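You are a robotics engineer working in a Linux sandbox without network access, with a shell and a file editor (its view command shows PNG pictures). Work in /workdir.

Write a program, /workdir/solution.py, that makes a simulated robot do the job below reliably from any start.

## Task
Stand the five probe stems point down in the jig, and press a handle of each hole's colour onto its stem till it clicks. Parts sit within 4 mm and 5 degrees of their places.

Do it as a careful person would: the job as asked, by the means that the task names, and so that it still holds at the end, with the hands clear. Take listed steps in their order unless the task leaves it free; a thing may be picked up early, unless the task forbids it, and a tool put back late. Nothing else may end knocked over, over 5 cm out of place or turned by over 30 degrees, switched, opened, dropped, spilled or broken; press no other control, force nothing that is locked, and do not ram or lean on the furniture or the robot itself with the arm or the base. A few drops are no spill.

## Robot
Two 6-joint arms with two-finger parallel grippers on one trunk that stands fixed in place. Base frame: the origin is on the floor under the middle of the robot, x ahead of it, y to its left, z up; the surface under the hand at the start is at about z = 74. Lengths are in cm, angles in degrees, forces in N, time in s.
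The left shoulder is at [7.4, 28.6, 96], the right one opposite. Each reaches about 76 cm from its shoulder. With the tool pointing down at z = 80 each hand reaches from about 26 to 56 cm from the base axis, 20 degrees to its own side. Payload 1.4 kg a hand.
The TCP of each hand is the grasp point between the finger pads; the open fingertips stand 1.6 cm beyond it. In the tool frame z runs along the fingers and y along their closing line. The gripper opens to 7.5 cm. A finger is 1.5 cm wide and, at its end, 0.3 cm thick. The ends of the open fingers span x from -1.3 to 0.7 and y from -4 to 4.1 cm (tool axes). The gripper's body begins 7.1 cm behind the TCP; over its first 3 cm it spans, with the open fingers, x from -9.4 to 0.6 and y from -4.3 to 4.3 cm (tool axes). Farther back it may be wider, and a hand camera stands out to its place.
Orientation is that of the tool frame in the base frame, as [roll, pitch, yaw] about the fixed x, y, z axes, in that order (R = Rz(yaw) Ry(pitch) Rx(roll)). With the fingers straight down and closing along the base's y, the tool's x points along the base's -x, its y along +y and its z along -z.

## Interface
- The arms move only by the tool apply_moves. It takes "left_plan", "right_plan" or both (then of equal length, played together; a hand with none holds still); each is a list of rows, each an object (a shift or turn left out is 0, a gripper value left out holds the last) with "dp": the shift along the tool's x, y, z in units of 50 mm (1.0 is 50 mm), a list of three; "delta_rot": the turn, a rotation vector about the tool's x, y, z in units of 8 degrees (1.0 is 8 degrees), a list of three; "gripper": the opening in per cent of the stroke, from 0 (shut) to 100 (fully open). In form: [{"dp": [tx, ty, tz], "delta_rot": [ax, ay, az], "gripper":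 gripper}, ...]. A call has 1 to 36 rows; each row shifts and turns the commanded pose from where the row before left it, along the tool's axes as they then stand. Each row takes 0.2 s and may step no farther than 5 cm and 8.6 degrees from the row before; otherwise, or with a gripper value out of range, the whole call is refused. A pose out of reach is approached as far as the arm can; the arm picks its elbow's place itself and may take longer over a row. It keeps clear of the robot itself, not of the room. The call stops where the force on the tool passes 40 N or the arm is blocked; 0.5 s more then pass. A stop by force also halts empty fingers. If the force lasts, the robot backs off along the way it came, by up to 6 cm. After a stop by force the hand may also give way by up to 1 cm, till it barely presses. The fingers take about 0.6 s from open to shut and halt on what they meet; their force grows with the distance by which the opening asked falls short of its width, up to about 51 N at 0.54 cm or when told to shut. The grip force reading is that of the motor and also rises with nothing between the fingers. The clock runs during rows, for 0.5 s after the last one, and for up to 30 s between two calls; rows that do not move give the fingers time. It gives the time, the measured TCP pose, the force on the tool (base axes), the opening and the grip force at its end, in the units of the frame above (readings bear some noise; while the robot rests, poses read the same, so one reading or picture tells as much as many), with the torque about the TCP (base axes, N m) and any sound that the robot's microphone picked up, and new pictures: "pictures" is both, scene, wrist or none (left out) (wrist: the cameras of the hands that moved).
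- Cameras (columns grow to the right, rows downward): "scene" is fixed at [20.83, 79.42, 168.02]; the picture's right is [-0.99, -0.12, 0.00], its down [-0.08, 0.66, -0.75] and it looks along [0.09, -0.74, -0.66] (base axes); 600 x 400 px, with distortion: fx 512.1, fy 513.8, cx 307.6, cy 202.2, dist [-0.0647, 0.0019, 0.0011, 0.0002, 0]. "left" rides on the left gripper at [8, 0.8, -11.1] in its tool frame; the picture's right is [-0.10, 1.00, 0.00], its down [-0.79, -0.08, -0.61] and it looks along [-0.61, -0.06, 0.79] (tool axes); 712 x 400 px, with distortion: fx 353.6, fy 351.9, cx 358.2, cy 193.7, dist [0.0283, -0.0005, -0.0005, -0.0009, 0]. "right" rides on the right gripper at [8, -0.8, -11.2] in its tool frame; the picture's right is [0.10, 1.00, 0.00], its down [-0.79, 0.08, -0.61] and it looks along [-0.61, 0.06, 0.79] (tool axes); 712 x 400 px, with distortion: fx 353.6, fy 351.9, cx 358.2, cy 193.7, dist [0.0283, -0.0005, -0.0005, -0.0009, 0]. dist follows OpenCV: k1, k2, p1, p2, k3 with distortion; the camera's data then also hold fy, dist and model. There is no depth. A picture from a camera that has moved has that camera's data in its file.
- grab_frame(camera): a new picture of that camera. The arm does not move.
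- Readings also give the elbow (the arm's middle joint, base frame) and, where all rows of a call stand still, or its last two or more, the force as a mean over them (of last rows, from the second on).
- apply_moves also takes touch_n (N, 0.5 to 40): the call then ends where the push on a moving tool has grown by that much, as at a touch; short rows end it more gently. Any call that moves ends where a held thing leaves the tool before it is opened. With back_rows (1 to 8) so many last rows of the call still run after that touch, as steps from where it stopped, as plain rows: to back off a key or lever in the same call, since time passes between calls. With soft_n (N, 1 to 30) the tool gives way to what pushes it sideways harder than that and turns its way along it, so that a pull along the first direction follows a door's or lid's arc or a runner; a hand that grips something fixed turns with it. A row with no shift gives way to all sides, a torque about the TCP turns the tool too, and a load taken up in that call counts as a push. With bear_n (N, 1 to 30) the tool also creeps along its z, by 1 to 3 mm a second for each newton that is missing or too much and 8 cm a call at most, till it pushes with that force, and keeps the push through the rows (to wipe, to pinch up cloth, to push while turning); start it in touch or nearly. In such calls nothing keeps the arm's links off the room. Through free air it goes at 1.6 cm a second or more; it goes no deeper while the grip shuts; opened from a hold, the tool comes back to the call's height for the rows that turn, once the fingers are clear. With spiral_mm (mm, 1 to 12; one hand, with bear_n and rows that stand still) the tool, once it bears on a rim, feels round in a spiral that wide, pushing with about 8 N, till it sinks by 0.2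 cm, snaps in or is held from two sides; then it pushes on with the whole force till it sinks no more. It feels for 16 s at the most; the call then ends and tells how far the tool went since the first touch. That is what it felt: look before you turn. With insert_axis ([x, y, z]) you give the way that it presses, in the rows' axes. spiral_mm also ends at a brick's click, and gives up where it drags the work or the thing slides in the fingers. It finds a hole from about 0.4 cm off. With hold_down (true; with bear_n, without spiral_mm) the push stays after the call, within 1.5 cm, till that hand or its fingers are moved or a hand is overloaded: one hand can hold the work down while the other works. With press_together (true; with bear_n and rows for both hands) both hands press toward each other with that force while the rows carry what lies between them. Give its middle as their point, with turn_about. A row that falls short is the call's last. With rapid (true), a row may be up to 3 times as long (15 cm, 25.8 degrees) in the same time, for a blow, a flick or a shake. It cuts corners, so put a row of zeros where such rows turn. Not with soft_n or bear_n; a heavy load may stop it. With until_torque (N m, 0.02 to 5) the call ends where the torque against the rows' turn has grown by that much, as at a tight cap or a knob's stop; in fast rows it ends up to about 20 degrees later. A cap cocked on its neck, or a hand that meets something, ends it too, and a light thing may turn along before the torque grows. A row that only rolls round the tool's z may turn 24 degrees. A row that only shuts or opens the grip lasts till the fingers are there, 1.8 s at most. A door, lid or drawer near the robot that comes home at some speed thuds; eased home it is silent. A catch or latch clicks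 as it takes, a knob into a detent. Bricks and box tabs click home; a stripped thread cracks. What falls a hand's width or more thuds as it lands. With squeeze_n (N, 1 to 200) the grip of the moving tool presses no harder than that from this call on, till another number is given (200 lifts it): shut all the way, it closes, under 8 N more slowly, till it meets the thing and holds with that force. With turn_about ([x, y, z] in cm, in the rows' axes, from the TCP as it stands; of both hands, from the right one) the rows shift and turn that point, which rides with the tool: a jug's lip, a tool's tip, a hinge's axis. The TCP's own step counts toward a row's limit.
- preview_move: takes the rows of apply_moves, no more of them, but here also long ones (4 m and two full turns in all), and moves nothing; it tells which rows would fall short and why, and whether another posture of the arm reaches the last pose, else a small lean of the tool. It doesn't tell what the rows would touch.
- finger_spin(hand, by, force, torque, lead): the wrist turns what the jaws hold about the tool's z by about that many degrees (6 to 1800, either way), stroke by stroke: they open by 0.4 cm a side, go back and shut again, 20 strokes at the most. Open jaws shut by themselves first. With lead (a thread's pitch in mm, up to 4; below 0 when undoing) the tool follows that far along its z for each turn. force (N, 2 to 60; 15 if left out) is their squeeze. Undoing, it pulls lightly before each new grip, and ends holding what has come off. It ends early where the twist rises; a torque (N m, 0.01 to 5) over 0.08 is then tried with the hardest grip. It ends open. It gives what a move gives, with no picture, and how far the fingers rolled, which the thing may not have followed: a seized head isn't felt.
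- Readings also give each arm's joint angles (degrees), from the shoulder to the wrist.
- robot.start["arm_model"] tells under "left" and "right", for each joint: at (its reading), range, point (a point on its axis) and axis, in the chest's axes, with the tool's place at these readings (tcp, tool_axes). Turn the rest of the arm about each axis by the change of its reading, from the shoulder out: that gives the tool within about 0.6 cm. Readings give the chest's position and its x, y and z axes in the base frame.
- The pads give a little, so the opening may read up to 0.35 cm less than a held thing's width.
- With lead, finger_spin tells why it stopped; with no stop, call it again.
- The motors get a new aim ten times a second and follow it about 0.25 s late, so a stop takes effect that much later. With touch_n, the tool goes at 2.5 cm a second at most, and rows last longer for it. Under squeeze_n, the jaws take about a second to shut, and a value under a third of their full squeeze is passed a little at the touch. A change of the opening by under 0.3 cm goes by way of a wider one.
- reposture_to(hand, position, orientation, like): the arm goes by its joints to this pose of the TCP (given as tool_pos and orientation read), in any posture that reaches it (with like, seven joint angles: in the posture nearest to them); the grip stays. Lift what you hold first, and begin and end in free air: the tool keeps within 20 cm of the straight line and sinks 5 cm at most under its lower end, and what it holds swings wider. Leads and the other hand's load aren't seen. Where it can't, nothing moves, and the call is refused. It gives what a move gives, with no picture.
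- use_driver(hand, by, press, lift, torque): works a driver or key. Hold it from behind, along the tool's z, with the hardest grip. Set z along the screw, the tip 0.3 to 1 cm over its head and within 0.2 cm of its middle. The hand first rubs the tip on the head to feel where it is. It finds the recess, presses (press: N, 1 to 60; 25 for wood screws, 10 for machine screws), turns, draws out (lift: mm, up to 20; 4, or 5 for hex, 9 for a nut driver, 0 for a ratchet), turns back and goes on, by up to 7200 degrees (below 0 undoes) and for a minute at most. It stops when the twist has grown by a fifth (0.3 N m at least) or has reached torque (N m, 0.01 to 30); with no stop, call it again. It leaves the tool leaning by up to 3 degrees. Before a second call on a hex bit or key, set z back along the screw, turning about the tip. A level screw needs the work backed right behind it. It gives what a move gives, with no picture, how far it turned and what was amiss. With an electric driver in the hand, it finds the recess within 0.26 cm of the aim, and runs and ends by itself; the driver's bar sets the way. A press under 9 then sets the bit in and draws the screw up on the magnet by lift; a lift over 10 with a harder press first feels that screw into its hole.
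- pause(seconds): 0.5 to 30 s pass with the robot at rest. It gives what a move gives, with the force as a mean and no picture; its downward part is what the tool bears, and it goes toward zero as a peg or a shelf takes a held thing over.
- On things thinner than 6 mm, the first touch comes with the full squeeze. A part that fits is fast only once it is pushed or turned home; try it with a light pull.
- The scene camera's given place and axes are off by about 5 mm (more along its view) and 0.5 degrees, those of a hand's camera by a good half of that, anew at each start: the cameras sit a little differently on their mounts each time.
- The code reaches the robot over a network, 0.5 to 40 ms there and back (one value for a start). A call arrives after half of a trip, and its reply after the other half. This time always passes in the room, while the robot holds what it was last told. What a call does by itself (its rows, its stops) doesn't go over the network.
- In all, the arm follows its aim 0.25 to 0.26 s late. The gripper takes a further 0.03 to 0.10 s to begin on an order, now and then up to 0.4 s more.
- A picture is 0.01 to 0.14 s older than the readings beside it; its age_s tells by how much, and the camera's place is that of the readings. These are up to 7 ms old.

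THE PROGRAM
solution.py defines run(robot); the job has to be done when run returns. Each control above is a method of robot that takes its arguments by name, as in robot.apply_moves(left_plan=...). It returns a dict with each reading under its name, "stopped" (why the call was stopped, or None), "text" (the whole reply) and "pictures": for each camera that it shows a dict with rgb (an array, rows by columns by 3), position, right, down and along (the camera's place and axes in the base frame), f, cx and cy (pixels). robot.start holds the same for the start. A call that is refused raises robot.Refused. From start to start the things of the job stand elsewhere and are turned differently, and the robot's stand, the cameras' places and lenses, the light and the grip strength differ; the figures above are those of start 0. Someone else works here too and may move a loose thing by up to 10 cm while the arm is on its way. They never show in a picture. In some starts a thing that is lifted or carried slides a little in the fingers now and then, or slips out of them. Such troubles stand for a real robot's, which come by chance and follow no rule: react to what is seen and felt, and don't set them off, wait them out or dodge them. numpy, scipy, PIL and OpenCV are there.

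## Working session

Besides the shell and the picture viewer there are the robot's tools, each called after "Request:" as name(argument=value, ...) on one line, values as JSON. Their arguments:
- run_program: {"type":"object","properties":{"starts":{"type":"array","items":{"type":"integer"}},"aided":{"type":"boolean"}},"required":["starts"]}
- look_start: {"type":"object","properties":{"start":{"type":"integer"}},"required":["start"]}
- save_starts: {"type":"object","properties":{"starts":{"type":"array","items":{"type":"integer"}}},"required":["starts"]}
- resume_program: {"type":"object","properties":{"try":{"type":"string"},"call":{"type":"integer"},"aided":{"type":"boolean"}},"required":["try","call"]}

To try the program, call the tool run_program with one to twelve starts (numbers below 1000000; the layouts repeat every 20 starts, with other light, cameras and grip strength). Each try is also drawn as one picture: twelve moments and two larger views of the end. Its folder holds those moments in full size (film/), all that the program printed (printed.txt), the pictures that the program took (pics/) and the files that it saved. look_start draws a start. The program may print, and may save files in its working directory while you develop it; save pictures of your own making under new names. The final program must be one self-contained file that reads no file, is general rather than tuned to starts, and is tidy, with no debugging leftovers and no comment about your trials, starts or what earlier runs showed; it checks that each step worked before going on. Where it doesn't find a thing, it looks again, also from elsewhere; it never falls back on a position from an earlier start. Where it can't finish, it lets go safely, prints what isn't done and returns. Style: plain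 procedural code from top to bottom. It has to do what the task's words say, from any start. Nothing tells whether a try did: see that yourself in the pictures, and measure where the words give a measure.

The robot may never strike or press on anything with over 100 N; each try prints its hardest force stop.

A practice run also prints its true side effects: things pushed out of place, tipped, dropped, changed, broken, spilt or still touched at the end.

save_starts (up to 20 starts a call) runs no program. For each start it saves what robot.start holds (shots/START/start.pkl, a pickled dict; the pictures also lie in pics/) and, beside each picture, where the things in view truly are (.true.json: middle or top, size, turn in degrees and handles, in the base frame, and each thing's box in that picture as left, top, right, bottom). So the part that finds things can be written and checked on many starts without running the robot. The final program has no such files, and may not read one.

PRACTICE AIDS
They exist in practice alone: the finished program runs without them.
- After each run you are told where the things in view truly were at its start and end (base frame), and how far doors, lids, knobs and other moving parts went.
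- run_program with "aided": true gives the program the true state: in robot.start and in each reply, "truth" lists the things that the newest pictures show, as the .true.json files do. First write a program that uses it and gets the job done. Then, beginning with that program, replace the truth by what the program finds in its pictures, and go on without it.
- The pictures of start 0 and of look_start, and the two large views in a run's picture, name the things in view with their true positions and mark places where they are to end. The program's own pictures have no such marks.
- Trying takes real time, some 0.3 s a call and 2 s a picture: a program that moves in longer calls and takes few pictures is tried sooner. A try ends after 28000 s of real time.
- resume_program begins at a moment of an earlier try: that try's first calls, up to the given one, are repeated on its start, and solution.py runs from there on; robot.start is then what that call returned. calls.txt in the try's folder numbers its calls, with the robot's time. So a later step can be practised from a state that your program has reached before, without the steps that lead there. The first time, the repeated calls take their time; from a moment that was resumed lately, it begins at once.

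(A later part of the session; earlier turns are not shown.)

```bash
cd /workdir; ls; ls src dev runs; wc -l src/*.py; cat build.sh; cat dev/full.py; cat dev/rec.py
```

```text
__pycache__
build.sh
dev
pics
runs
shots
solution.py
src
src_v1
start0
v
dev:
ba.py
ba2.py
e1.py
e10.py
e11.py
e2.py
e3.py
e4.py
e5.py
e6.py
e7.py
e8.py
e9.py
fit.py
full.py
kin.py
lay.pkl
lib.py
lib0.py
mont.py
rec.py
rings.py
sfm.py
sh.py
t1.py
t10.py
t11.py
t12.py
t13.py
t14.py
t15.py
t2.py
t3.py
t4.py
t5.py
t6.py
t7.py
t8.py
t9.py
tr.py
x.py
zm.py

runs:
002_start1
003_start0
004_start0
004_start5
005_start0
006_start0
006_start11
007_start0
007_start11
008_start0
009_start0
010_start0
011_start0
012_start0
013_start0
014_start0
015_start0
016_start0
017_start0
018_start0
019_start0
020_start0
021_start0

src:
a_head.py
b_kin.py
c_move.py
d_cam.py
e_cal.py
f_see.py
g_pick.py
h_fit.py
   46 src/a_head.py
  146 src/b_kin.py
  131 src/c_move.py
  139 src/d_cam.py
  141 src/e_cal.py
  169 src/f_see.py
  194 src/g_pick.py
  183 src/h_fit.py
 1149 total
#!/bin/bash
cd /workdir; cat src/[a-y]_*.py dev/rec.py "$@" > solution.py; python3 -m py_compile solution.py

def run(robot):
    try:
        job(robot)
    finally:
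        dump()


import pickle, time, copy
np.set_printoptions(precision=2, suppress=True, linewidth=200)
LOG = []
TRACE = []
class Spy:
    def __init__(self, robot):
        self.robot = robot; self.start = robot.start; self.Refused = robot.Refused
        world['n'] = 0; world['t'] = robot.start.get('t', 0)
        if robot.start.get('truth'): world['truth'] = robot.start['truth']
    def __getattr__(self, name):
        def call(**kw):
            reply = getattr(self.robot, name)(**kw)
            world['n'] += 1
            if reply.get('truth'): world['truth'] = reply['truth']
            if 't' in reply:
                world['t'] = reply['t']; world['reply'] = reply
                TRACE.append((world['n'], {k: v for k, v in kw.items() if 'plan' not in k}, {k: v for k, v in reply.items() if k not in ('pictures', 'truth')}))
            if reply.get('stopped'): print('   STOP', world['n'], reply['stopped'])
            for line in reply['text'].split('\n'):
                if 'sound' in line.lower() or 'heard' in line or 'click' in line: print('   SOUND', world['n'], line)
            return reply
        return call
_look = look
def look(hand):
    s = _look(hand)
    s['id'] = len(LOG)
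    LOG.append(dict(s, rgb=s['rgb'].astype(np.uint8), free=s['free'].astype(np.uint8), truth=world.get('truth'), n=world.get('n'), tool={h: tool_pose(h) for h in SIDE},
                    holds={h: (dict(arms[h]['holds']) if arms[h]['holds'] else None) for h in SIDE}))
    return s
def brief(m):
    return 'f%.2f s%.2f e%.2f' % (m['fit'], m['share'], m['end_fit'])
def truth(part):
    c = [t for t in world.get('truth', []) if t['name'] == ('probe stem' if part['name'] == 'stem' else part['name'] + ' handle')]
    if c:
        t = min(c, key=lambda t: np.linalg.norm(np.array(t['centre']) - middle_of(part))); print('      truth', {k: t[k] for k in ('centre', 'yaw', 'tilt') if k in t})
_send = send
AIMS = []; SNAP = {}
def send(hand, *a, **k):
    r = _send(hand, *a, **k)
    if len(SNAP) < 100000: SNAP[world['n']] = copy.deepcopy(dict(arms={h: {k: v for k, v in a.items() if k != 'view'} for h, a in arms.items()}, world={k: v for k, v in world.items() if k not in ('robot', 'reply', 'sightings', 'truth', 'spy')}))
    AIMS.append((world['n'], hand, arms[hand]['aim'], arms[hand]['q'], r[hand + '_ft_force'], r[hand + '_ft_torque']))
    return r
_begin = begin
def begin(robot):
    return _begin(Spy(robot))
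def state():
    return dict(arms=arms, world={k: v for k, v in world.items() if k not in ('robot', 'reply')})
def dump():
    pickle.dump(dict(log=LOG, trace=TRACE, aims=AIMS, snap=SNAP, **state()), open('log.pkl', 'wb'))
def resume(robot, run, n):
    d = pickle.load(open('/workdir/runs/%s/log.pkl' % run, 'rb'))
    k = max(i for i in d['snap'] if i <= n)
    arms.update(d['snap'][k]['arms']); world.update(d['snap'][k]['world']); world['sightings'] = d['world']['sightings']
    world['robot'] = Spy(robot); world['n'] = n
    for h in SIDE: arms[h]['view'] = d['arms'][h]['view']
    return d
```

```bash
cd /workdir; cat src/a_head.py src/b_kin.py src/c_move.py
```

```text
"""Stand five probe stems in the jig and press the matching handle onto each.

Lengths are in cm, angles in degrees. The arms first calibrate themselves on the jig's rings;
every part is then placed by comparing it with its seat in the hand cameras' pictures.
"""
import cv2
import numpy as np
from scipy.spatial.transform import Rotation

UP = np.array([0.0, 0.0, 1.0])
SIDE = {'right': 1, 'left': -1}
OTHER = {'right': 'left', 'left': 'right'}
COLOURS = ('red', 'yellow', 'green', 'blue', 'black')

# The arm: link lengths, joint ranges, play in the gears and the tucked-in posture.
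SHOULDER, UPPER_ARM, FOREARM, ELBOW_BEND, WRIST, HAND, CRANK = 2.0, 26.4, 25.23, 13.75, 7.4, 16.62, 4.42
JOINT_RANGE = np.array([[-148, -30, 30, -88, 2, -118], [173, 118, 172, 88, 178, 118]], float)
PLAY = np.array([0.13, 0.05, 0.0, 0.06, 0.08, 0.06])
STIFFNESS = np.radians([80, 80, 80, 10, 10, 10])
FRICTION = np.array([0.3, 0.75, 0.5, 0.7, 0.35, 0.4])
TUCKED = np.array([8.0, -17.0, 115.0, 82.0, 90.0, 0.0])

# What is calibrated for each arm: six joint offsets, the sag of four joints, the camera's mount.
CAL_USUAL = np.array([0] * 6 + [0.6, 0.4, 0.8, 2.0] + [0] * 6, float)
CAL_SPREAD = np.array([1.5, 1, 1, 2, 2, 2.5] + [0.3, 0.3, 0.4, 0.6] + [0.3] * 6)

# The parts.
TABLE_Z, JIG_Z, HOLE_PITCH, HOLE_DEPTH, RING_RADII = 74.0, 79.4, 4.8, 4.45, (0.72, 1.28)
STEM_LENGTH, STEM_RADIUS, TANG_LENGTH, STEM_REST_Z = 19.9, 0.2, 2.1, 76.6
HANDLE_LENGTH, HANDLE_RADIUS, HANDLE_REST_Z, BORE_DEPTH = 6.6, 0.9, 75.7, 2.45
OPEN_GAP = 3.0
STEM_OUTLINE = np.array([[0, 1.5, STEM_LENGTH], [0.04, STEM_RADIUS, STEM_RADIUS]])
HANDLE_OUTLINE = np.array([[0, 0.15, 0.6, 0.9, 2.0, 3.8, 6.0, HANDLE_LENGTH], [0.85, 0.98, 0.98, 0.77, 0.78, 0.9, 0.9, 0.6]])

# Boxes that the arms keep out of, around the jig's middle: (back, right, front, left, top).
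KEEP_OUT = np.array([[-30, -45, 60, 80, 77], [-2.1, -12.3, 2.1, 12.3, JIG_Z], [-5.3, 23.7, 4, 70, 83],
                     [7, -45, 60, 80, 82], [11, -45, 60, 80, 92], [15, -45, 60, 80, 102], [-20, -99, 60, -42.5, 126]])
BODY = np.array([-40, -99, 15, 99, 85])

arms = {}
world = {}


class Stuck(Exception):
    """A step could not be done."""


# ---------------------------------------------------------------- geometry

def unit(v):
    v = np.asarray(v, float)
    return v / np.linalg.norm(v, axis=-1, keepdims=True)


def heading(degrees):
    a = np.radians(degrees)
    return np.stack([np.cos(a), np.sin(a), 0 * a], -1)


def mix(a, b, degrees):
    """Direction a turned towards the perpendicular direction b."""
    t = np.radians(degrees)[..., None]
    return np.cos(t) * a + np.sin(t) * b


def turn(rotvec):
    return Rotation.from_rotvec(rotvec, degrees=True).as_matrix()


def turn_vector(R):
    return Rotation.from_matrix(R).as_rotvec(degrees=True)


def frame(z, x):
    z, x = np.broadcast_arrays(unit(z), x)
    x = unit(x - z * np.sum(x * z, -1, keepdims=True))
    return np.stack([x, np.cross(z, x), z], -1)


def chain(hand, q):
    """TCP, tool axes, joint places and joint axes for joint angles q (any leading shape)."""
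    s = SIDE[hand]
    ahead = heading(s * q[..., 0])
    across = np.cross(UP, ahead)
    pitch = q[..., 1] + q[..., 2] + q[..., 3]
    shoulder = np.array([6, -30 * s, 96]) + SHOULDER * ahead
    elbow = shoulder + UPPER_ARM * mix(UP, ahead, q[..., 1])
    wrist = elbow + FOREARM * mix(UP, ahead, q[..., 1] + q[..., 2] - ELBOW_BEND)
    cross = wrist + WRIST * mix(UP, ahead, pitch)
    z = mix(mix(UP, ahead, pitch), across, s * (90 - q[..., 4]))
    under = mix(UP, ahead, pitch + 90)
    x = mix(under, np.cross(z, under), s * q[..., 5])
    return (cross + HAND * z + CRANK * x, np.stack([x, np.cross(z, x), z], -1),
            np.stack([shoulder, elbow, wrist, cross], -2), np.stack([across, across, across, s * under], -2))


def fk(hand, q):
    return chain(hand, q)[:2]


def ik(hand, p, R):
    """Joint angles for a tool pose; NaN where it lies too far away."""
    s = SIDE[hand]
    x, z = R[..., 0], R[..., 2]
    cross = p - HAND * z - CRANK * x - [6, -30 * s, 96]
    swing = np.degrees(np.arctan2(cross[..., 1], cross[..., 0]))
    ahead = heading(swing)
    pitch = (np.degrees(np.arctan2(np.sum(z * ahead, -1), z[..., 2])) + 45) % 360 - 45
    yaw = np.degrees(np.arcsin(np.clip(np.sum(z * np.cross(UP, ahead), -1), -1, 1)))
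    under = mix(UP, ahead, pitch + 90)
    roll = np.degrees(np.arctan2(np.sum(np.cross(under, x) * z, -1), np.sum(under * x, -1)))
    wrist = cross - WRIST * mix(UP, ahead, pitch)
    out, high = np.sum(wrist * ahead, -1) - SHOULDER, wrist[..., 2]
    cos = (out ** 2 + high ** 2 - UPPER_ARM ** 2 - FOREARM ** 2) / (2 * UPPER_ARM * FOREARM)
    bend = np.arccos(np.where(abs(cos) < 1, cos, np.nan))
    lift = np.degrees(np.arctan2(out, high) - np.arctan2(FOREARM * np.sin(bend), UPPER_ARM + FOREARM * np.cos(bend)))
    elbow = np.degrees(bend) + ELBOW_BEND
    return np.stack([s * swing, lift, elbow, pitch - lift - elbow, 90 - s * yaw, s * roll], -1)


def joint_margin(q):
    return np.nan_to_num(np.minimum(q - JOINT_RANGE[0], JOINT_RANGE[1] - q).min(-1), nan=-99)


def joint_error(hand, q, cal):
    """How far the links stand from the motors' readings: fixed offsets and sag under the hand's weight."""
    p, R, places, axes = chain(hand, q)
    lever = (p + R @ [-CRANK, 0, -12])[..., None, :] - places
    load = -np.cross(axes, lever)[..., 2] / 30
    sag = cal[..., 6:10] * load
    return cal[..., :6] + np.pad(sag, [(0, 0)] * (sag.ndim - 1) + [(1, 1)])


def motor_angles(hand, p, R):
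    """The readings at which the tool truly has this pose."""
    links = ik(hand, np.asarray(p, float), R)
    return links - joint_error(hand, links - arms[hand]['cal'][:6], arms[hand]['cal'])


def link_angles(hand, q):
    return q + joint_error(hand, q, arms[hand]['cal'])


def tool_pose(hand):
    """Where the tool truly is."""
    arm = arms[hand]
    return fk(hand, link_angles(hand, arm['q']) + arm['play'])


def balls(hand, q, bare=False):
    """Balls (centres, radii) that cover the arm, the hand and what it holds; bare: the hand just opened."""
    arm = arms[hand]
    p, R, places, axes = chain(hand, link_angles(hand, q))
    half = (OPEN_GAP if bare else arm['gap']) / 2
    own = [(x, s * (half + y), z, r) for s in (1, -1) for x, y, z, r in
           ((-0.3, 0, 0.7, 0.9), (-0.6, 0.2, -1.5, 1.25), (-2.6, 0, -2, 1.2), (-0.8, 0.6, -4, 1.6), (-4, 0.3, -4.5, 1.8),
            (-1.2, 1, -7.5, 2.3), (-7.4, 0.5, -8.3, 2.2))]
    own += [(-1.5, 2.3, -8.7, 2.3), (-1.5, -2.3, -8.7, 2.3), (-7.3, 2.3, -8.7, 2.3), (-7.3, -2.3, -8.7, 2.3),
            (-CRANK, 0, -12.5, 3.4), (-CRANK, 0, -17, 3.6), (3.5, 0, -11.7, 1.5), (8.6, 0, -12, 2.0)]
    if arm['holds'] and not bare:
        part = arm['holds']
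        own += [(*(part['end'] + k * part['axis']), part['radius'] + 0.2) for k in np.linspace(0, part['length'], 14)]
    own = np.array(own)
    elbow, wrist, cross = (places[..., k, :] for k in (1, 2, 3))
    limbs = [elbow + k * (wrist - elbow) for k in (0, 0.25, 0.5, 0.75, 1)] + [cross - SIDE[hand] * 4.5 * axes[..., 3, :]]
    centres = np.concatenate([p[..., None, :] + own[:, :3] @ np.swapaxes(R, -1, -2), np.stack(limbs, -2)], -2)
    return centres, np.r_[own[:, 3], 5, 4, 4, 4, 4.2, 3.6]


def probes(spare=None):
    """What stands in the jig, as (foot, height of the top, radius); the hole spare is left out."""
    top = JIG_Z - HOLE_DEPTH + STEM_LENGTH
    return [(hole['at'], top + hole['capped'] * (HANDLE_LENGTH - BORE_DEPTH), 1.2 if hole['capped'] else 0.45)
            for hole in world['holes'] if hole['filled'] and hole is not spare]


def obstacles(spare=None):
    """Boxes with rounded edges, the table first: (back, right, front, left, top, rounding)."""
    boxes = np.vstack([KEEP_OUT + np.r_[world['jig'][:2], world['jig'][:2], 0], BODY])
    return np.vstack([np.c_[boxes, 0 * boxes[:, 0]]] + [np.r_[at[:2], at[:2], top - radius / 2, radius] for at, top, radius in probes(spare)])


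def clearance(hand, q, other_q=None, boxes=None):
    """The least distance of the arm from the obstacles and the other arm; with boxes, of the bare hand from these."""
    centres, radii = balls(hand, q, boxes is not None)
    boxes = obstacles() if boxes is None else boxes
    c = centres[..., None, :]
    outside = np.maximum(np.maximum(np.c_[boxes[:, :2], 0 * boxes[:, 0]] - c, c - boxes[:, 2:5]), 0)
    room = (np.linalg.norm(outside, axis=-1) - boxes[:, 5]).min(-1)
    others, sizes = balls(OTHER[hand], arms[OTHER[hand]]['q'] if other_q is None else other_q)
    apart = (np.linalg.norm(c - others, axis=-1) - sizes - 1.5).min(-1)
    return np.nan_to_num((np.minimum(room, apart) - radii).min(-1), nan=-99)

# ---------------------------------------------------------------- moving

def take_readings(reply):
    for hand, arm in arms.items():
        R = Rotation.from_euler('xyz', reply[hand + '_orientation'], degrees=True).as_matrix()
        q = ik(hand, np.array(reply[hand + '_tool_pos'], float), R)
        if np.isnan(q).any():
            q = np.delete(reply[hand + '_joint angles'], 2)
        arm['play'] = np.clip(arm['play'] - (q - arm.get('q', q)), -PLAY, PLAY)
        arm.update(q=q, gap=reply[hand + '_finger_gap'], force=np.array(reply[hand + '_ft_force']))
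    world['snapped'] |= any(sound in str(reply.get('heard')) for sound in ('snap', 'click'))
    return reply


def check_holds():
    """Notice a part that has left the fingers, and note where to look for it."""
    for hand, arm in arms.items():
        if arm['holds'] and arm['gap'] < 0.6 * arm['holds']['radius']:
            world['likely'][arm['holds']['name']] = tool_pose(hand)[0][:2]
            arm['holds'] = None
            raise Stuck('the part slipped out of the %s hand' % hand)


def send(hand, postures, rest=1, gap=None, **options):
    """Play motor angles as rows, one posture a row, with some rows at rest behind them."""
    arm = arms[hand]
    p, R = fk(hand, np.vstack([arm['aim'], *postures]))
    rows = [{'dp': (R[k].T @ (p[k + 1] - p[k]) / 5).tolist(), 'delta_rot': (turn_vector(R[k].T @ R[k + 1]) / 8).tolist()}
            for k in range(len(postures))] + [{'dp': [0, 0, 0]} for _ in range(rest)]
    if gap is not None:
        rows[0]['gripper'] = float(np.clip(gap / 7.5 * 100, 0, 100))
    for first in range(0, len(rows), 36):
        reply = take_readings(world['robot'].apply_moves(**{hand + '_plan': rows[first:first + 36]}, **options))
        if reply['stopped']:
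            break
    arm['aim'] = arm['q'] if reply['stopped'] else postures[-1] if len(postures) else arm['aim']
    check_holds()
    return reply


def between(hand, start, end, step=3.0):
    """Postures from start to end, close enough together for one row each."""
    p, R = fk(hand, np.linspace(start, end, 21))
    turns = np.linalg.norm(turn_vector(np.swapaxes(R[:-1], 1, 2) @ R[1:]), axis=1)
    longest = max(np.linalg.norm(np.diff(p, axis=0), axis=1).max() / step, turns.max() / (2.4 * step))
    return np.linspace(start, end, int(20 * longest) + 2)[1:]


def route(hand, start, goal):
    """Corners of a free way from one posture to another."""
    def free(a, b):
        path = np.linspace(a, b, int(abs(b - a).max() / 2.5) + 2)
        from_ends = np.minimum(abs(path - start).max(1) / 8 + at_ends[0], abs(path - goal).max(1) / 8 + at_ends[1])
        return (clearance(hand, path) >= np.minimum(2.0, from_ends - 0.3)).all()

    at_ends = clearance(hand, np.array([start, goal]))
    if free(start, goal):
        return [goal]
    rng = np.random.default_rng(0)
    vias = start + rng.uniform(0, 1, (900, 1)) * (goal - start) + rng.normal(size=(900, 6)) * rng.uniform(3, 30, (900, 1))
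    vias = vias[(joint_margin(vias) > 5) & (clearance(hand, vias) > 2.5)]
    vias = vias[np.argsort(np.linalg.norm(vias - start, axis=1) + np.linalg.norm(vias - goal, axis=1))][:150]
    leaving, arriving = [], []
    for via in vias:
        out, home = free(start, via), free(via, goal)
        if out and home:
            return [via, goal]
        leaving += [via] * int(out)
        arriving += [via] * int(home)
    for first in leaving[:10]:
        for second in arriving[:10]:
            if free(first, second):
                return [first, second, goal]
    raise Stuck('no free way for the %s arm' % hand)


def travel(hand, goal, checked=True):
    """Go to a posture through free air."""
    arm = arms[hand]
    if max(abs(arm['aim'] - goal).max(), abs(arm['q'] - goal).max() - 4) < 0.1:
        return
    for _ in range(3):
        corners = [arm['aim']] + (route(hand, arm['q'], goal) if checked else [goal])
        reply = send(hand, np.vstack([between(hand, a, b) for a, b in zip(corners, corners[1:])]), 2)
        if abs(arm['q'] - goal).max() < 4 and not reply['stopped']:
            return
        send(hand, [], 3)
    raise Stuck('the %s arm does not get where it is sent' % hand)


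def glide(hand, p, R, step=1.0, load=None):
    """Go straight to a true pose, keeping the lead that the command has over the soft arm.

    In free air the lead is made to overcome the joints' friction; in touch, load is added to it.
    """
    arm = arms[hand]
    p0, R0 = tool_pose(hand)
    spin = turn_vector(R0.T @ R)
    n = int(max(np.linalg.norm(p - p0) / step, np.linalg.norm(spin) / (2 * step))) + 1
    share = np.arange(1, n + 1)[:, None] / n
    path = motor_angles(hand, p0 + share * (p - p0), R0 @ turn(share * spin))
    lead = arm['aim'] - arm['q']
    if load is None:
        wanted = path[-1] - arm['q'] - arm['play']
        way = np.sign(wanted) * (abs(wanted) > 0.12)
        lead = np.clip(np.where(way, way * np.maximum(way * lead, FRICTION), lead), -2.5, 2.5)
    else:
        lead = lead + load
    path += lead - arm['play']
    if joint_margin(path).min() < 0:
        raise Stuck('a pose is out of reach of the %s arm' % hand)
    return send(hand, np.vstack([between(hand, arm['aim'], path[0], 1.5), path[1:]]))


def lead_for(hand, force, point):
    """The lead of the command that makes the soft joints push with this force at a point of the tool."""
    p, R = fk(hand, arms[hand]['q'] + np.vstack([np.zeros(6), 0.01 * np.eye(6)]))
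    places = (p + R @ point) / 100
    return (places[1:] - places[0]) @ force / np.radians(0.01) / STIFFNESS


def relax(hand):
    """Take the command back to where the arm stands, so that it stops pushing."""
    return send(hand, between(hand, arms[hand]['aim'], arms[hand]['q'], 1.0))


def set_gap(hand, gap):
    if abs(arms[hand]['gap'] - gap) > 0.2:
        send(hand, [], 3, gap)
```

```bash
cd /workdir; cat src/d_cam.py src/e_cal.py
```

```text
# ---------------------------------------------------------------- cameras

def camera_pose(shot, cal):
    """The true place and axes of a hand camera for one calibration or a stack of them."""
    hand, q = shot['hand'], shot['q']
    p0, R0 = fk(hand, q)
    p, R = fk(hand, q + shot['play'] + joint_error(hand, q, cal))
    mount = R0.T @ (shot['read_at'] - p0) + cal[..., 10:13]
    return p + (R @ mount[..., None])[..., 0], R @ turn(cal[..., 13:16]) @ R0.T @ shot['read_axes']


def look(hand):
    """A picture from a hand's camera, with the camera's true pose and a mask of what the hand leaves free."""
    picture = world['robot'].grab_frame(camera=hand)['pictures'][hand]
    arm = arms[hand]
    shot = {'hand': hand, 'q': arm['q'], 'play': arm['play'], 'gap': arm['gap'], 'rgb': picture['rgb'].astype(np.float32),
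            'focal': np.array([picture['f'], picture['fy']]), 'centre': np.array([picture['cx'], picture['cy']]),
            'dist': np.array(picture['dist'], float), 'read_at': np.array(picture['position'], float),
            'read_axes': np.column_stack([picture['right'], picture['down'], picture['along']])}
    shot['at'], shot['axes'] = camera_pose(shot, arm['cal'])
    shot['free'] = np.ones(shot['rgb'].shape[:2], np.float32)
    for owner in (hand, OTHER[hand]):
        p, R = tool_pose(owner)
        for corners in hand_hulls(arms[owner]['gap']):
            hide(shot, p + corners @ R.T)
        if owner == hand:
            shot['free'][-30:] = 0
            arm['view'] = dict(shot, free=shot['free'].copy(), mount=(R.T @ (shot['at'] - p), R.T @ shot['axes']))
    shot['white'] = np.percentile(shot['rgb'].max(-1)[arm['view']['free'] > 0], 80)
    return shot


def hide(shot, corners):
    """Mask what a convex body covers in a picture."""
    if ((corners - shot['at']) @ shot['axes'][:, 2]).min() > 1:
        hull = cv2.convexHull(project(shot, corners).round().astype(np.int32))
        cv2.fillConvexPoly(shot['free'], hull, 0)
        cv2.polylines(shot['free'], [hull], True, 0, 6)


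def hide_probes(shot, spare=None):
    """Mask the probes that stand in the jig."""
    circle = heading(np.arange(0.0, 360, 45))
    for at, top, radius in probes(spare):
        hide(shot, np.vstack([at + 0.3 * circle, np.r_[at[:2], top] + 0.5 * circle]))
        hide(shot, np.vstack([np.r_[at[:2], z] + radius * circle for z in (top - HANDLE_LENGTH, top)]))
    return shot


def hand_hulls(gap):
    """Corners of the two fingers and of the gripper's body, in the tool's frame."""
    finger = np.array([(0.8, 0, 1.7), (0.8, 0.4, 1.7), (-1.3, 0, 1.7), (-1.3, 0.4, 1.7), (0.9, 2.9, -6.5), (0.9, 0, -7.1),
                       (-9.4, 0, -7.1), (0.9, 2.9, -7.5)]) + [0, gap / 2, 0]
    body = np.array([(x, y, z) for x in (0.9, -9.4) for y in (-5.2, 5.2) for z in (-6.7, -7.5)])
    return finger, finger * [1, -1, 1], body


def project(shot, points, pose=None):
    at, axes = pose or (shot['at'], shot['axes'])
    c = (points - at) @ axes
    x, y = (np.clip(c[..., k] / np.maximum(c[..., 2], 0.1), -2, 2) for k in (0, 1))
    k1, k2, p1, p2, k3 = shot['dist']
    r2 = x * x + y * y
    radial = 1 + r2 * (k1 + r2 * (k2 + r2 * k3))
    bent = [x * radial + 2 * p1 * x * y + p2 * (r2 + 2 * x * x), y * radial + 2 * p2 * x * y + p1 * (r2 + 2 * y * y)]
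    return np.stack(bent, -1) * shot['focal'] + shot['centre']


def sample(shot, points):
    """Colours at a grid of points in space, and whether the camera sees them past its own hand."""
    uv = project(shot, points).astype(np.float32)
    flat = uv.reshape(-1, uv.shape[-2], 2)
    colours = cv2.remap(shot['rgb'], flat, None, cv2.INTER_LINEAR, borderMode=cv2.BORDER_REPLICATE)
    seen = cv2.remap(shot['free'], flat, None, cv2.INTER_NEAREST)
    return colours.reshape(points.shape), seen.reshape(points.shape[:-1]) > 0


def plan_grid(middle, half_x, half_y, cell):
    """Points of a level grid, by x and y."""
    x, y = np.meshgrid(np.arange(-half_x, half_x + cell / 2, cell), np.arange(-half_y, half_y + cell / 2, cell), indexing='ij')
    return np.stack([x, y, 0 * x], -1) + middle


def peaks(score, least, apart):
    """Indices of the local maxima of a map, best first."""
    found = np.argwhere((score >= cv2.dilate(score, np.ones((apart, apart), np.uint8))) & (score > least))
    return found[np.argsort(-score[tuple(found.T)])]


def vertex(before, top, after):
    """Offset of a parabola's top from the middle one of three samples."""
    return np.clip((after - before) / (2 * np.maximum(2 * top - before - after, 1e-6)), -1, 1)


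def viewing_poses(hand, target, headings, dips, distances, rolls=(0,), aside=20, other_q=None):
    """Reachable, free postures in which the camera sees the target `aside` degrees off the fingers' direction."""
    choice = np.stack(np.meshgrid(headings, dips, distances, rolls, indexing='ij'), -1).reshape(-1, 4).astype(float)
    sight = mix(heading(choice[:, 0]), -UP, choice[:, 1])
    below = mix(heading(choice[:, 0]), -UP, choice[:, 1] + 90)
    below = mix(below, np.cross(sight, below), choice[:, 3])
    R = frame(mix(sight, below, np.float64(aside)), below)
    q = motor_angles(hand, target - choice[:, 2:3] * sight - R @ [8, 0, -11.1], R)
    good = joint_margin(q) > 5
    good[good] = clearance(hand, q[good], other_q) > 2.5
    return q[good], choice[good]


def watching_postures(hand, hole, points, sight, partners):
    """Postures from which the camera sees these points over a hole, best first, with their headings.

    sight is the heading to look along; partners are the postures that the other arm goes through.
    """
    found = [viewing_poses(hand, points.mean(0), sight + np.arange(-40, 41, 10), (22, 30, 38, 46), (20, 24, 28, 33), np.arange(-105, 106, 15), aside, partners[0])
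             for aside in (16, 22, 36)]
    q, choice = (np.vstack(column) for column in zip(*found))
    for partner in partners:
        free = clearance(hand, q, partner) > 2
        q, choice = q[free], choice[free]
    if not len(q):
        raise Stuck('the %s hand cannot watch the work' % hand)
    view = arms[hand]['view']
    p, R = fk(hand, link_angles(hand, q))
    at = (p + R @ view['mount'][0])[:, None]
    uv = project(view, points, (at, R @ view['mount'][1])).astype(np.float32)
    seen = cv2.remap(cv2.erode(view['free'], np.ones((25, 25)), borderValue=0), uv, None, cv2.INTER_NEAREST)
    centres, radii = balls(OTHER[hand], partners[0], True)
    blocks = [np.c_[centres, radii - 0.5][radii > 1.5]]
    for foot, top, radius in probes(hole):
        blocks += [np.r_[foot[:2], z, 0.6 + (radius if z > top - HANDLE_LENGTH else 0.2)] for z in np.arange(top, JIG_Z, -1.2)]
    blocks = np.vstack(blocks)
    rays = (points - at)[:, :, None]
    nearest = np.clip(np.sum((blocks[:, :3] - at[:, None]) * rays, -1) / np.sum(rays ** 2, -1), 0, 1)[..., None] * rays + at[:, None]
    seen *= (np.linalg.norm(nearest - blocks[:, :3], axis=-1) > blocks[:, 3]).all(-1)
    cost = (40 * (1 - seen.mean(1)) + abs(choice[:, 0] - sight) / 5 + abs(choice[:, 1] - 38) / 3 + choice[:, 2] / 2
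            + abs(q - arms[hand]['q']).max(1) / 30 + np.maximum(15 - joint_margin(q), 0) / 2)
    order = np.argsort(cost)
    print('   watch', hand, len(q), 'sight', sight, choice[order[0]], 'seen %.2f' % seen.mean(1)[order[0]], q[order[0]])  #D
    return q[order], choice[order, 0]

# ---------------------------------------------------------------- the jig and the calibration

def colour_name(rgb):
    """Name of a colour given as a share of white."""
    if np.ptp(rgb) < 0.13:
        return 'black'
    hue = np.degrees(np.arctan2(np.sqrt(3) * (rgb[1] - rgb[2]), 2 * rgb[0] - rgb[1] - rgb[2]))
    return COLOURS[int(np.argmin(abs((hue - np.array([0, 47, 135, 215]) + 180) % 360 - 180)))]


def find_rings(shot, middle, half_x, half_y):
    """Coloured rings at the height of the jig's top, as (colour, place)."""
    cell = 0.08
    grid = plan_grid(np.r_[middle[:2], JIG_Z], half_x, half_y, cell)
    view, seen = sample(shot, grid)
    radius = np.linalg.norm(plan_grid(np.zeros(3), 1.6, 1.6, cell), axis=-1)
    window = ((radius > 0.55) & (radius < 1.6)).astype(np.float32)
    band = np.clip(0.5 + np.minimum(radius - RING_RADII[0], RING_RADII[1] - radius) / 0.2, 0, 1)
    pattern = (window * (np.average(band, weights=window) - band)).astype(np.float32)
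    low = view.min(-1) / 255
    spread = cv2.filter2D(low * low, -1, window) - cv2.filter2D(low, -1, window) ** 2 / window.sum()
    score = cv2.filter2D(low, -1, pattern) / np.linalg.norm(pattern) / np.sqrt(np.maximum(spread, 0) + 0.02 ** 2 * window.sum())
    whole = cv2.erode(seen.astype(np.uint8), (radius < 1.55).astype(np.uint8), borderValue=0) > 0
    whole[:21], whole[-21:], whole[:, :21], whole[:, -21:] = False, False, False, False
    rings = []
    for i, j in peaks(score, 0.6, 21):
        if whole[i, j]:
            patch = view[i - 20:i + 21, j - 20:j + 21]
            white = np.median(patch[(radius > 1.45) & (radius < 1.7)], axis=0)
            shift = [vertex(*score[i - 1:i + 2, j]), vertex(*score[i, j - 1:j + 2]), 0]
            rings.append((colour_name(np.median(patch[band > 0.9], axis=0) / np.maximum(white, 1)), grid[i, j] + cell * np.array(shift)))
    return rings


def find_jig():
    """Look over the bench till five rings of different colours show in an even row."""
    for hand, x, y in (('right', 50, -5), ('right', 55, -12), ('right', 45, 2), ('left', 50, 0), ('left', 55, 12), ('right', 45, -20)):
        sight = unit([0.62, -0.05 * SIDE[hand], -0.78])
        R = frame(mix(sight, np.cross(np.cross(UP, sight), sight), np.float64(20)), -heading(0.0))
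        goal = motor_angles(hand, np.array([x, y, JIG_Z]) - 36 * sight - R @ [8, 0, -11.1], R)
        if joint_margin(goal) < 2:
            continue
        travel(hand, goal, checked=False)
        shot = look(hand)
        rings = find_rings(shot, np.array([x, y]), 16, 32)
        for _, first in rings:
            for _, last in rings:
                if abs(np.linalg.norm(last - first) / (4 * HOLE_PITCH) - 1) < 0.15 and last[1] > first[1]:
                    row = [min(rings, key=lambda ring: np.linalg.norm(ring[1] - at)) for at in np.linspace(first, last, 5)]
                    even = np.linalg.norm(np.array([at for _, at in row]) - np.linspace(first, last, 5), axis=1).max() < 0.6
                    if even and sorted(name for name, _ in row) == sorted(COLOURS):
                        world['jig'] = np.r_[(first + last) / 2, np.degrees(np.arctan2(*(last - first)[1::-1]))]
                        world['holes'] = [{'colour': name, 'at': at, 'filled': False, 'capped': False} for name, at in row]
                        note_rings(shot, row)
                        return hand
        travel(hand, TUCKED, checked=False)
    raise Stuck('the jig is not to be seen')


def hole_places(jig):
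    return jig[..., None, :3] + HOLE_PITCH * np.arange(-2, 3)[:, None] * heading(jig[..., None, 3])


def note_rings(shot, rings):
    """Keep those rings of a picture that fit the jig as a group, and calibrate anew."""
    index = {hole['colour']: k for k, hole in enumerate(world['holes'])}
    off = np.array([at - world['holes'][index[name]]['at'] for name, at in rings]).reshape(-1, 3)
    apart = np.linalg.norm(off[:, None] - off, axis=-1)
    if len(rings) > 1:
        group = apart[np.argmax((apart < 1.6).sum(1))] < 1.6
        chosen = {index[name]: at for (name, at), good in list(zip(rings, group))[::-1] if good}
        if len(chosen) > 1:
            record = {key: value for key, value in shot.items() if key not in ('rgb', 'free')}
            world['sightings'].append((record, list(chosen), project(shot, np.array(list(chosen.values())))))
            calibrate()


def calibrate():
    """Fit both arms' errors and the jig's place to all sightings of the rings."""
    n = len(CAL_USUAL)
    usual = np.r_[CAL_USUAL, CAL_USUAL, world['jig'][:2], JIG_Z, world['jig'][3]]
    spread = np.r_[CAL_SPREAD, CAL_SPREAD, 10, 10, 0.08, 20]
    x = np.r_[arms['right']['cal'], arms['left']['cal'], world['jig']]
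    nudges = np.vstack([np.zeros(n + 4), 1e-3 * np.eye(n + 4)])
    for round_ in range(4):
        H, g = np.diag(spread ** -2.0), (usual - x) / spread ** 2
        for shot, which, pixels in world['sightings']:
            used = np.r_[np.arange(n) + n * (shot['hand'] == 'left'), 2 * n:2 * n + 4]
            trial = x[used] + nudges
            at, axes = camera_pose(shot, trial[:, :n])
            uv = project(shot, hole_places(trial[:, n:])[:, which], (at[:, None], axes)).reshape(len(trial), -1)
            J, miss = (uv[1:] - uv[0]).T / 1e-3, pixels.ravel() - uv[0]
            weight = np.linalg.inv(0.06 ** 2 * J[:, :6] @ J[:, :6].T + 0.2 ** 2 * np.eye(len(miss)))
            if round_ > 1:
                weight /= 1 + miss @ weight @ miss / (4 * len(miss))
            H[np.ix_(used, used)] += J.T @ weight @ J
            g[used] += J.T @ weight @ miss
        x = x + np.linalg.solve(H, g)
    arms['right']['cal'], arms['left']['cal'], world['jig'] = x[:n], x[n:2 * n], x[2 * n:]
    for hole, at in zip(world['holes'], hole_places(world['jig'])):
        hole['at'] = at


def survey_jig(hand, count=12):
    """Show the rings to a hand's camera from postures as unlike each other as can be."""
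    headings = -SIDE[hand] * np.arange(-90, 51, 14)
    options = np.vstack([viewing_poses(hand, hole['at'], headings, (30, 42, 55, 68, 80), (20, 26, 33), np.arange(-90, 91, 30))[0]
                         for hole in world['holes'][1:4]])
    options = options[(clearance(hand, options) > 4.5) & (abs(options[:, 4] - 90) < 55)]
    if len(options) < count:
        raise Stuck('the %s hand cannot look at the jig' % hand)
    chosen = [options[np.argmin(np.linalg.norm(options - np.median(options, axis=0), axis=1))]]
    while len(chosen) < count:
        unlike = np.linalg.norm((options[:, None] - np.array(chosen)) * [1.5, 1.5, 1, 1, 1.3, 0.6], axis=-1).min(1)
        chosen.append(options[np.argmax(unlike)])
    goal = chosen.pop(0)
    while goal is not None:
        travel(hand, goal)
        shot = look(hand)
        note_rings(shot, find_rings(shot, world['jig'], 9, 18))
        goal = chosen.pop(int(np.argmin([abs(q - goal).max() for q in chosen]))) if chosen else None
    if sum(shot['hand'] == hand for shot, _, _ in world['sightings']) < count // 2:
        raise Stuck('the %s camera sees too little of the jig' % hand)


def begin(robot):
    """Tuck the arms in, find the jig and calibrate both arms on it."""
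    world.update(robot=robot, holes=[], sightings=[], likely={}, failed=[], nudge={}, snapped=False)
    for hand in SIDE:
        arms[hand] = {'cal': CAL_USUAL.copy(), 'play': np.zeros(6), 'holds': None}
    take_readings(robot.start)
    for hand in ('left', 'right'):
        arms[hand]['aim'] = arms[hand]['q']
        travel(hand, np.r_[arms[hand]['q'][0], TUCKED[1:]], checked=False)
        travel(hand, TUCKED, checked=False)
    first = find_jig()
    for hand in (first, OTHER[first]):
        survey_jig(hand)
        travel(hand, TUCKED)
```

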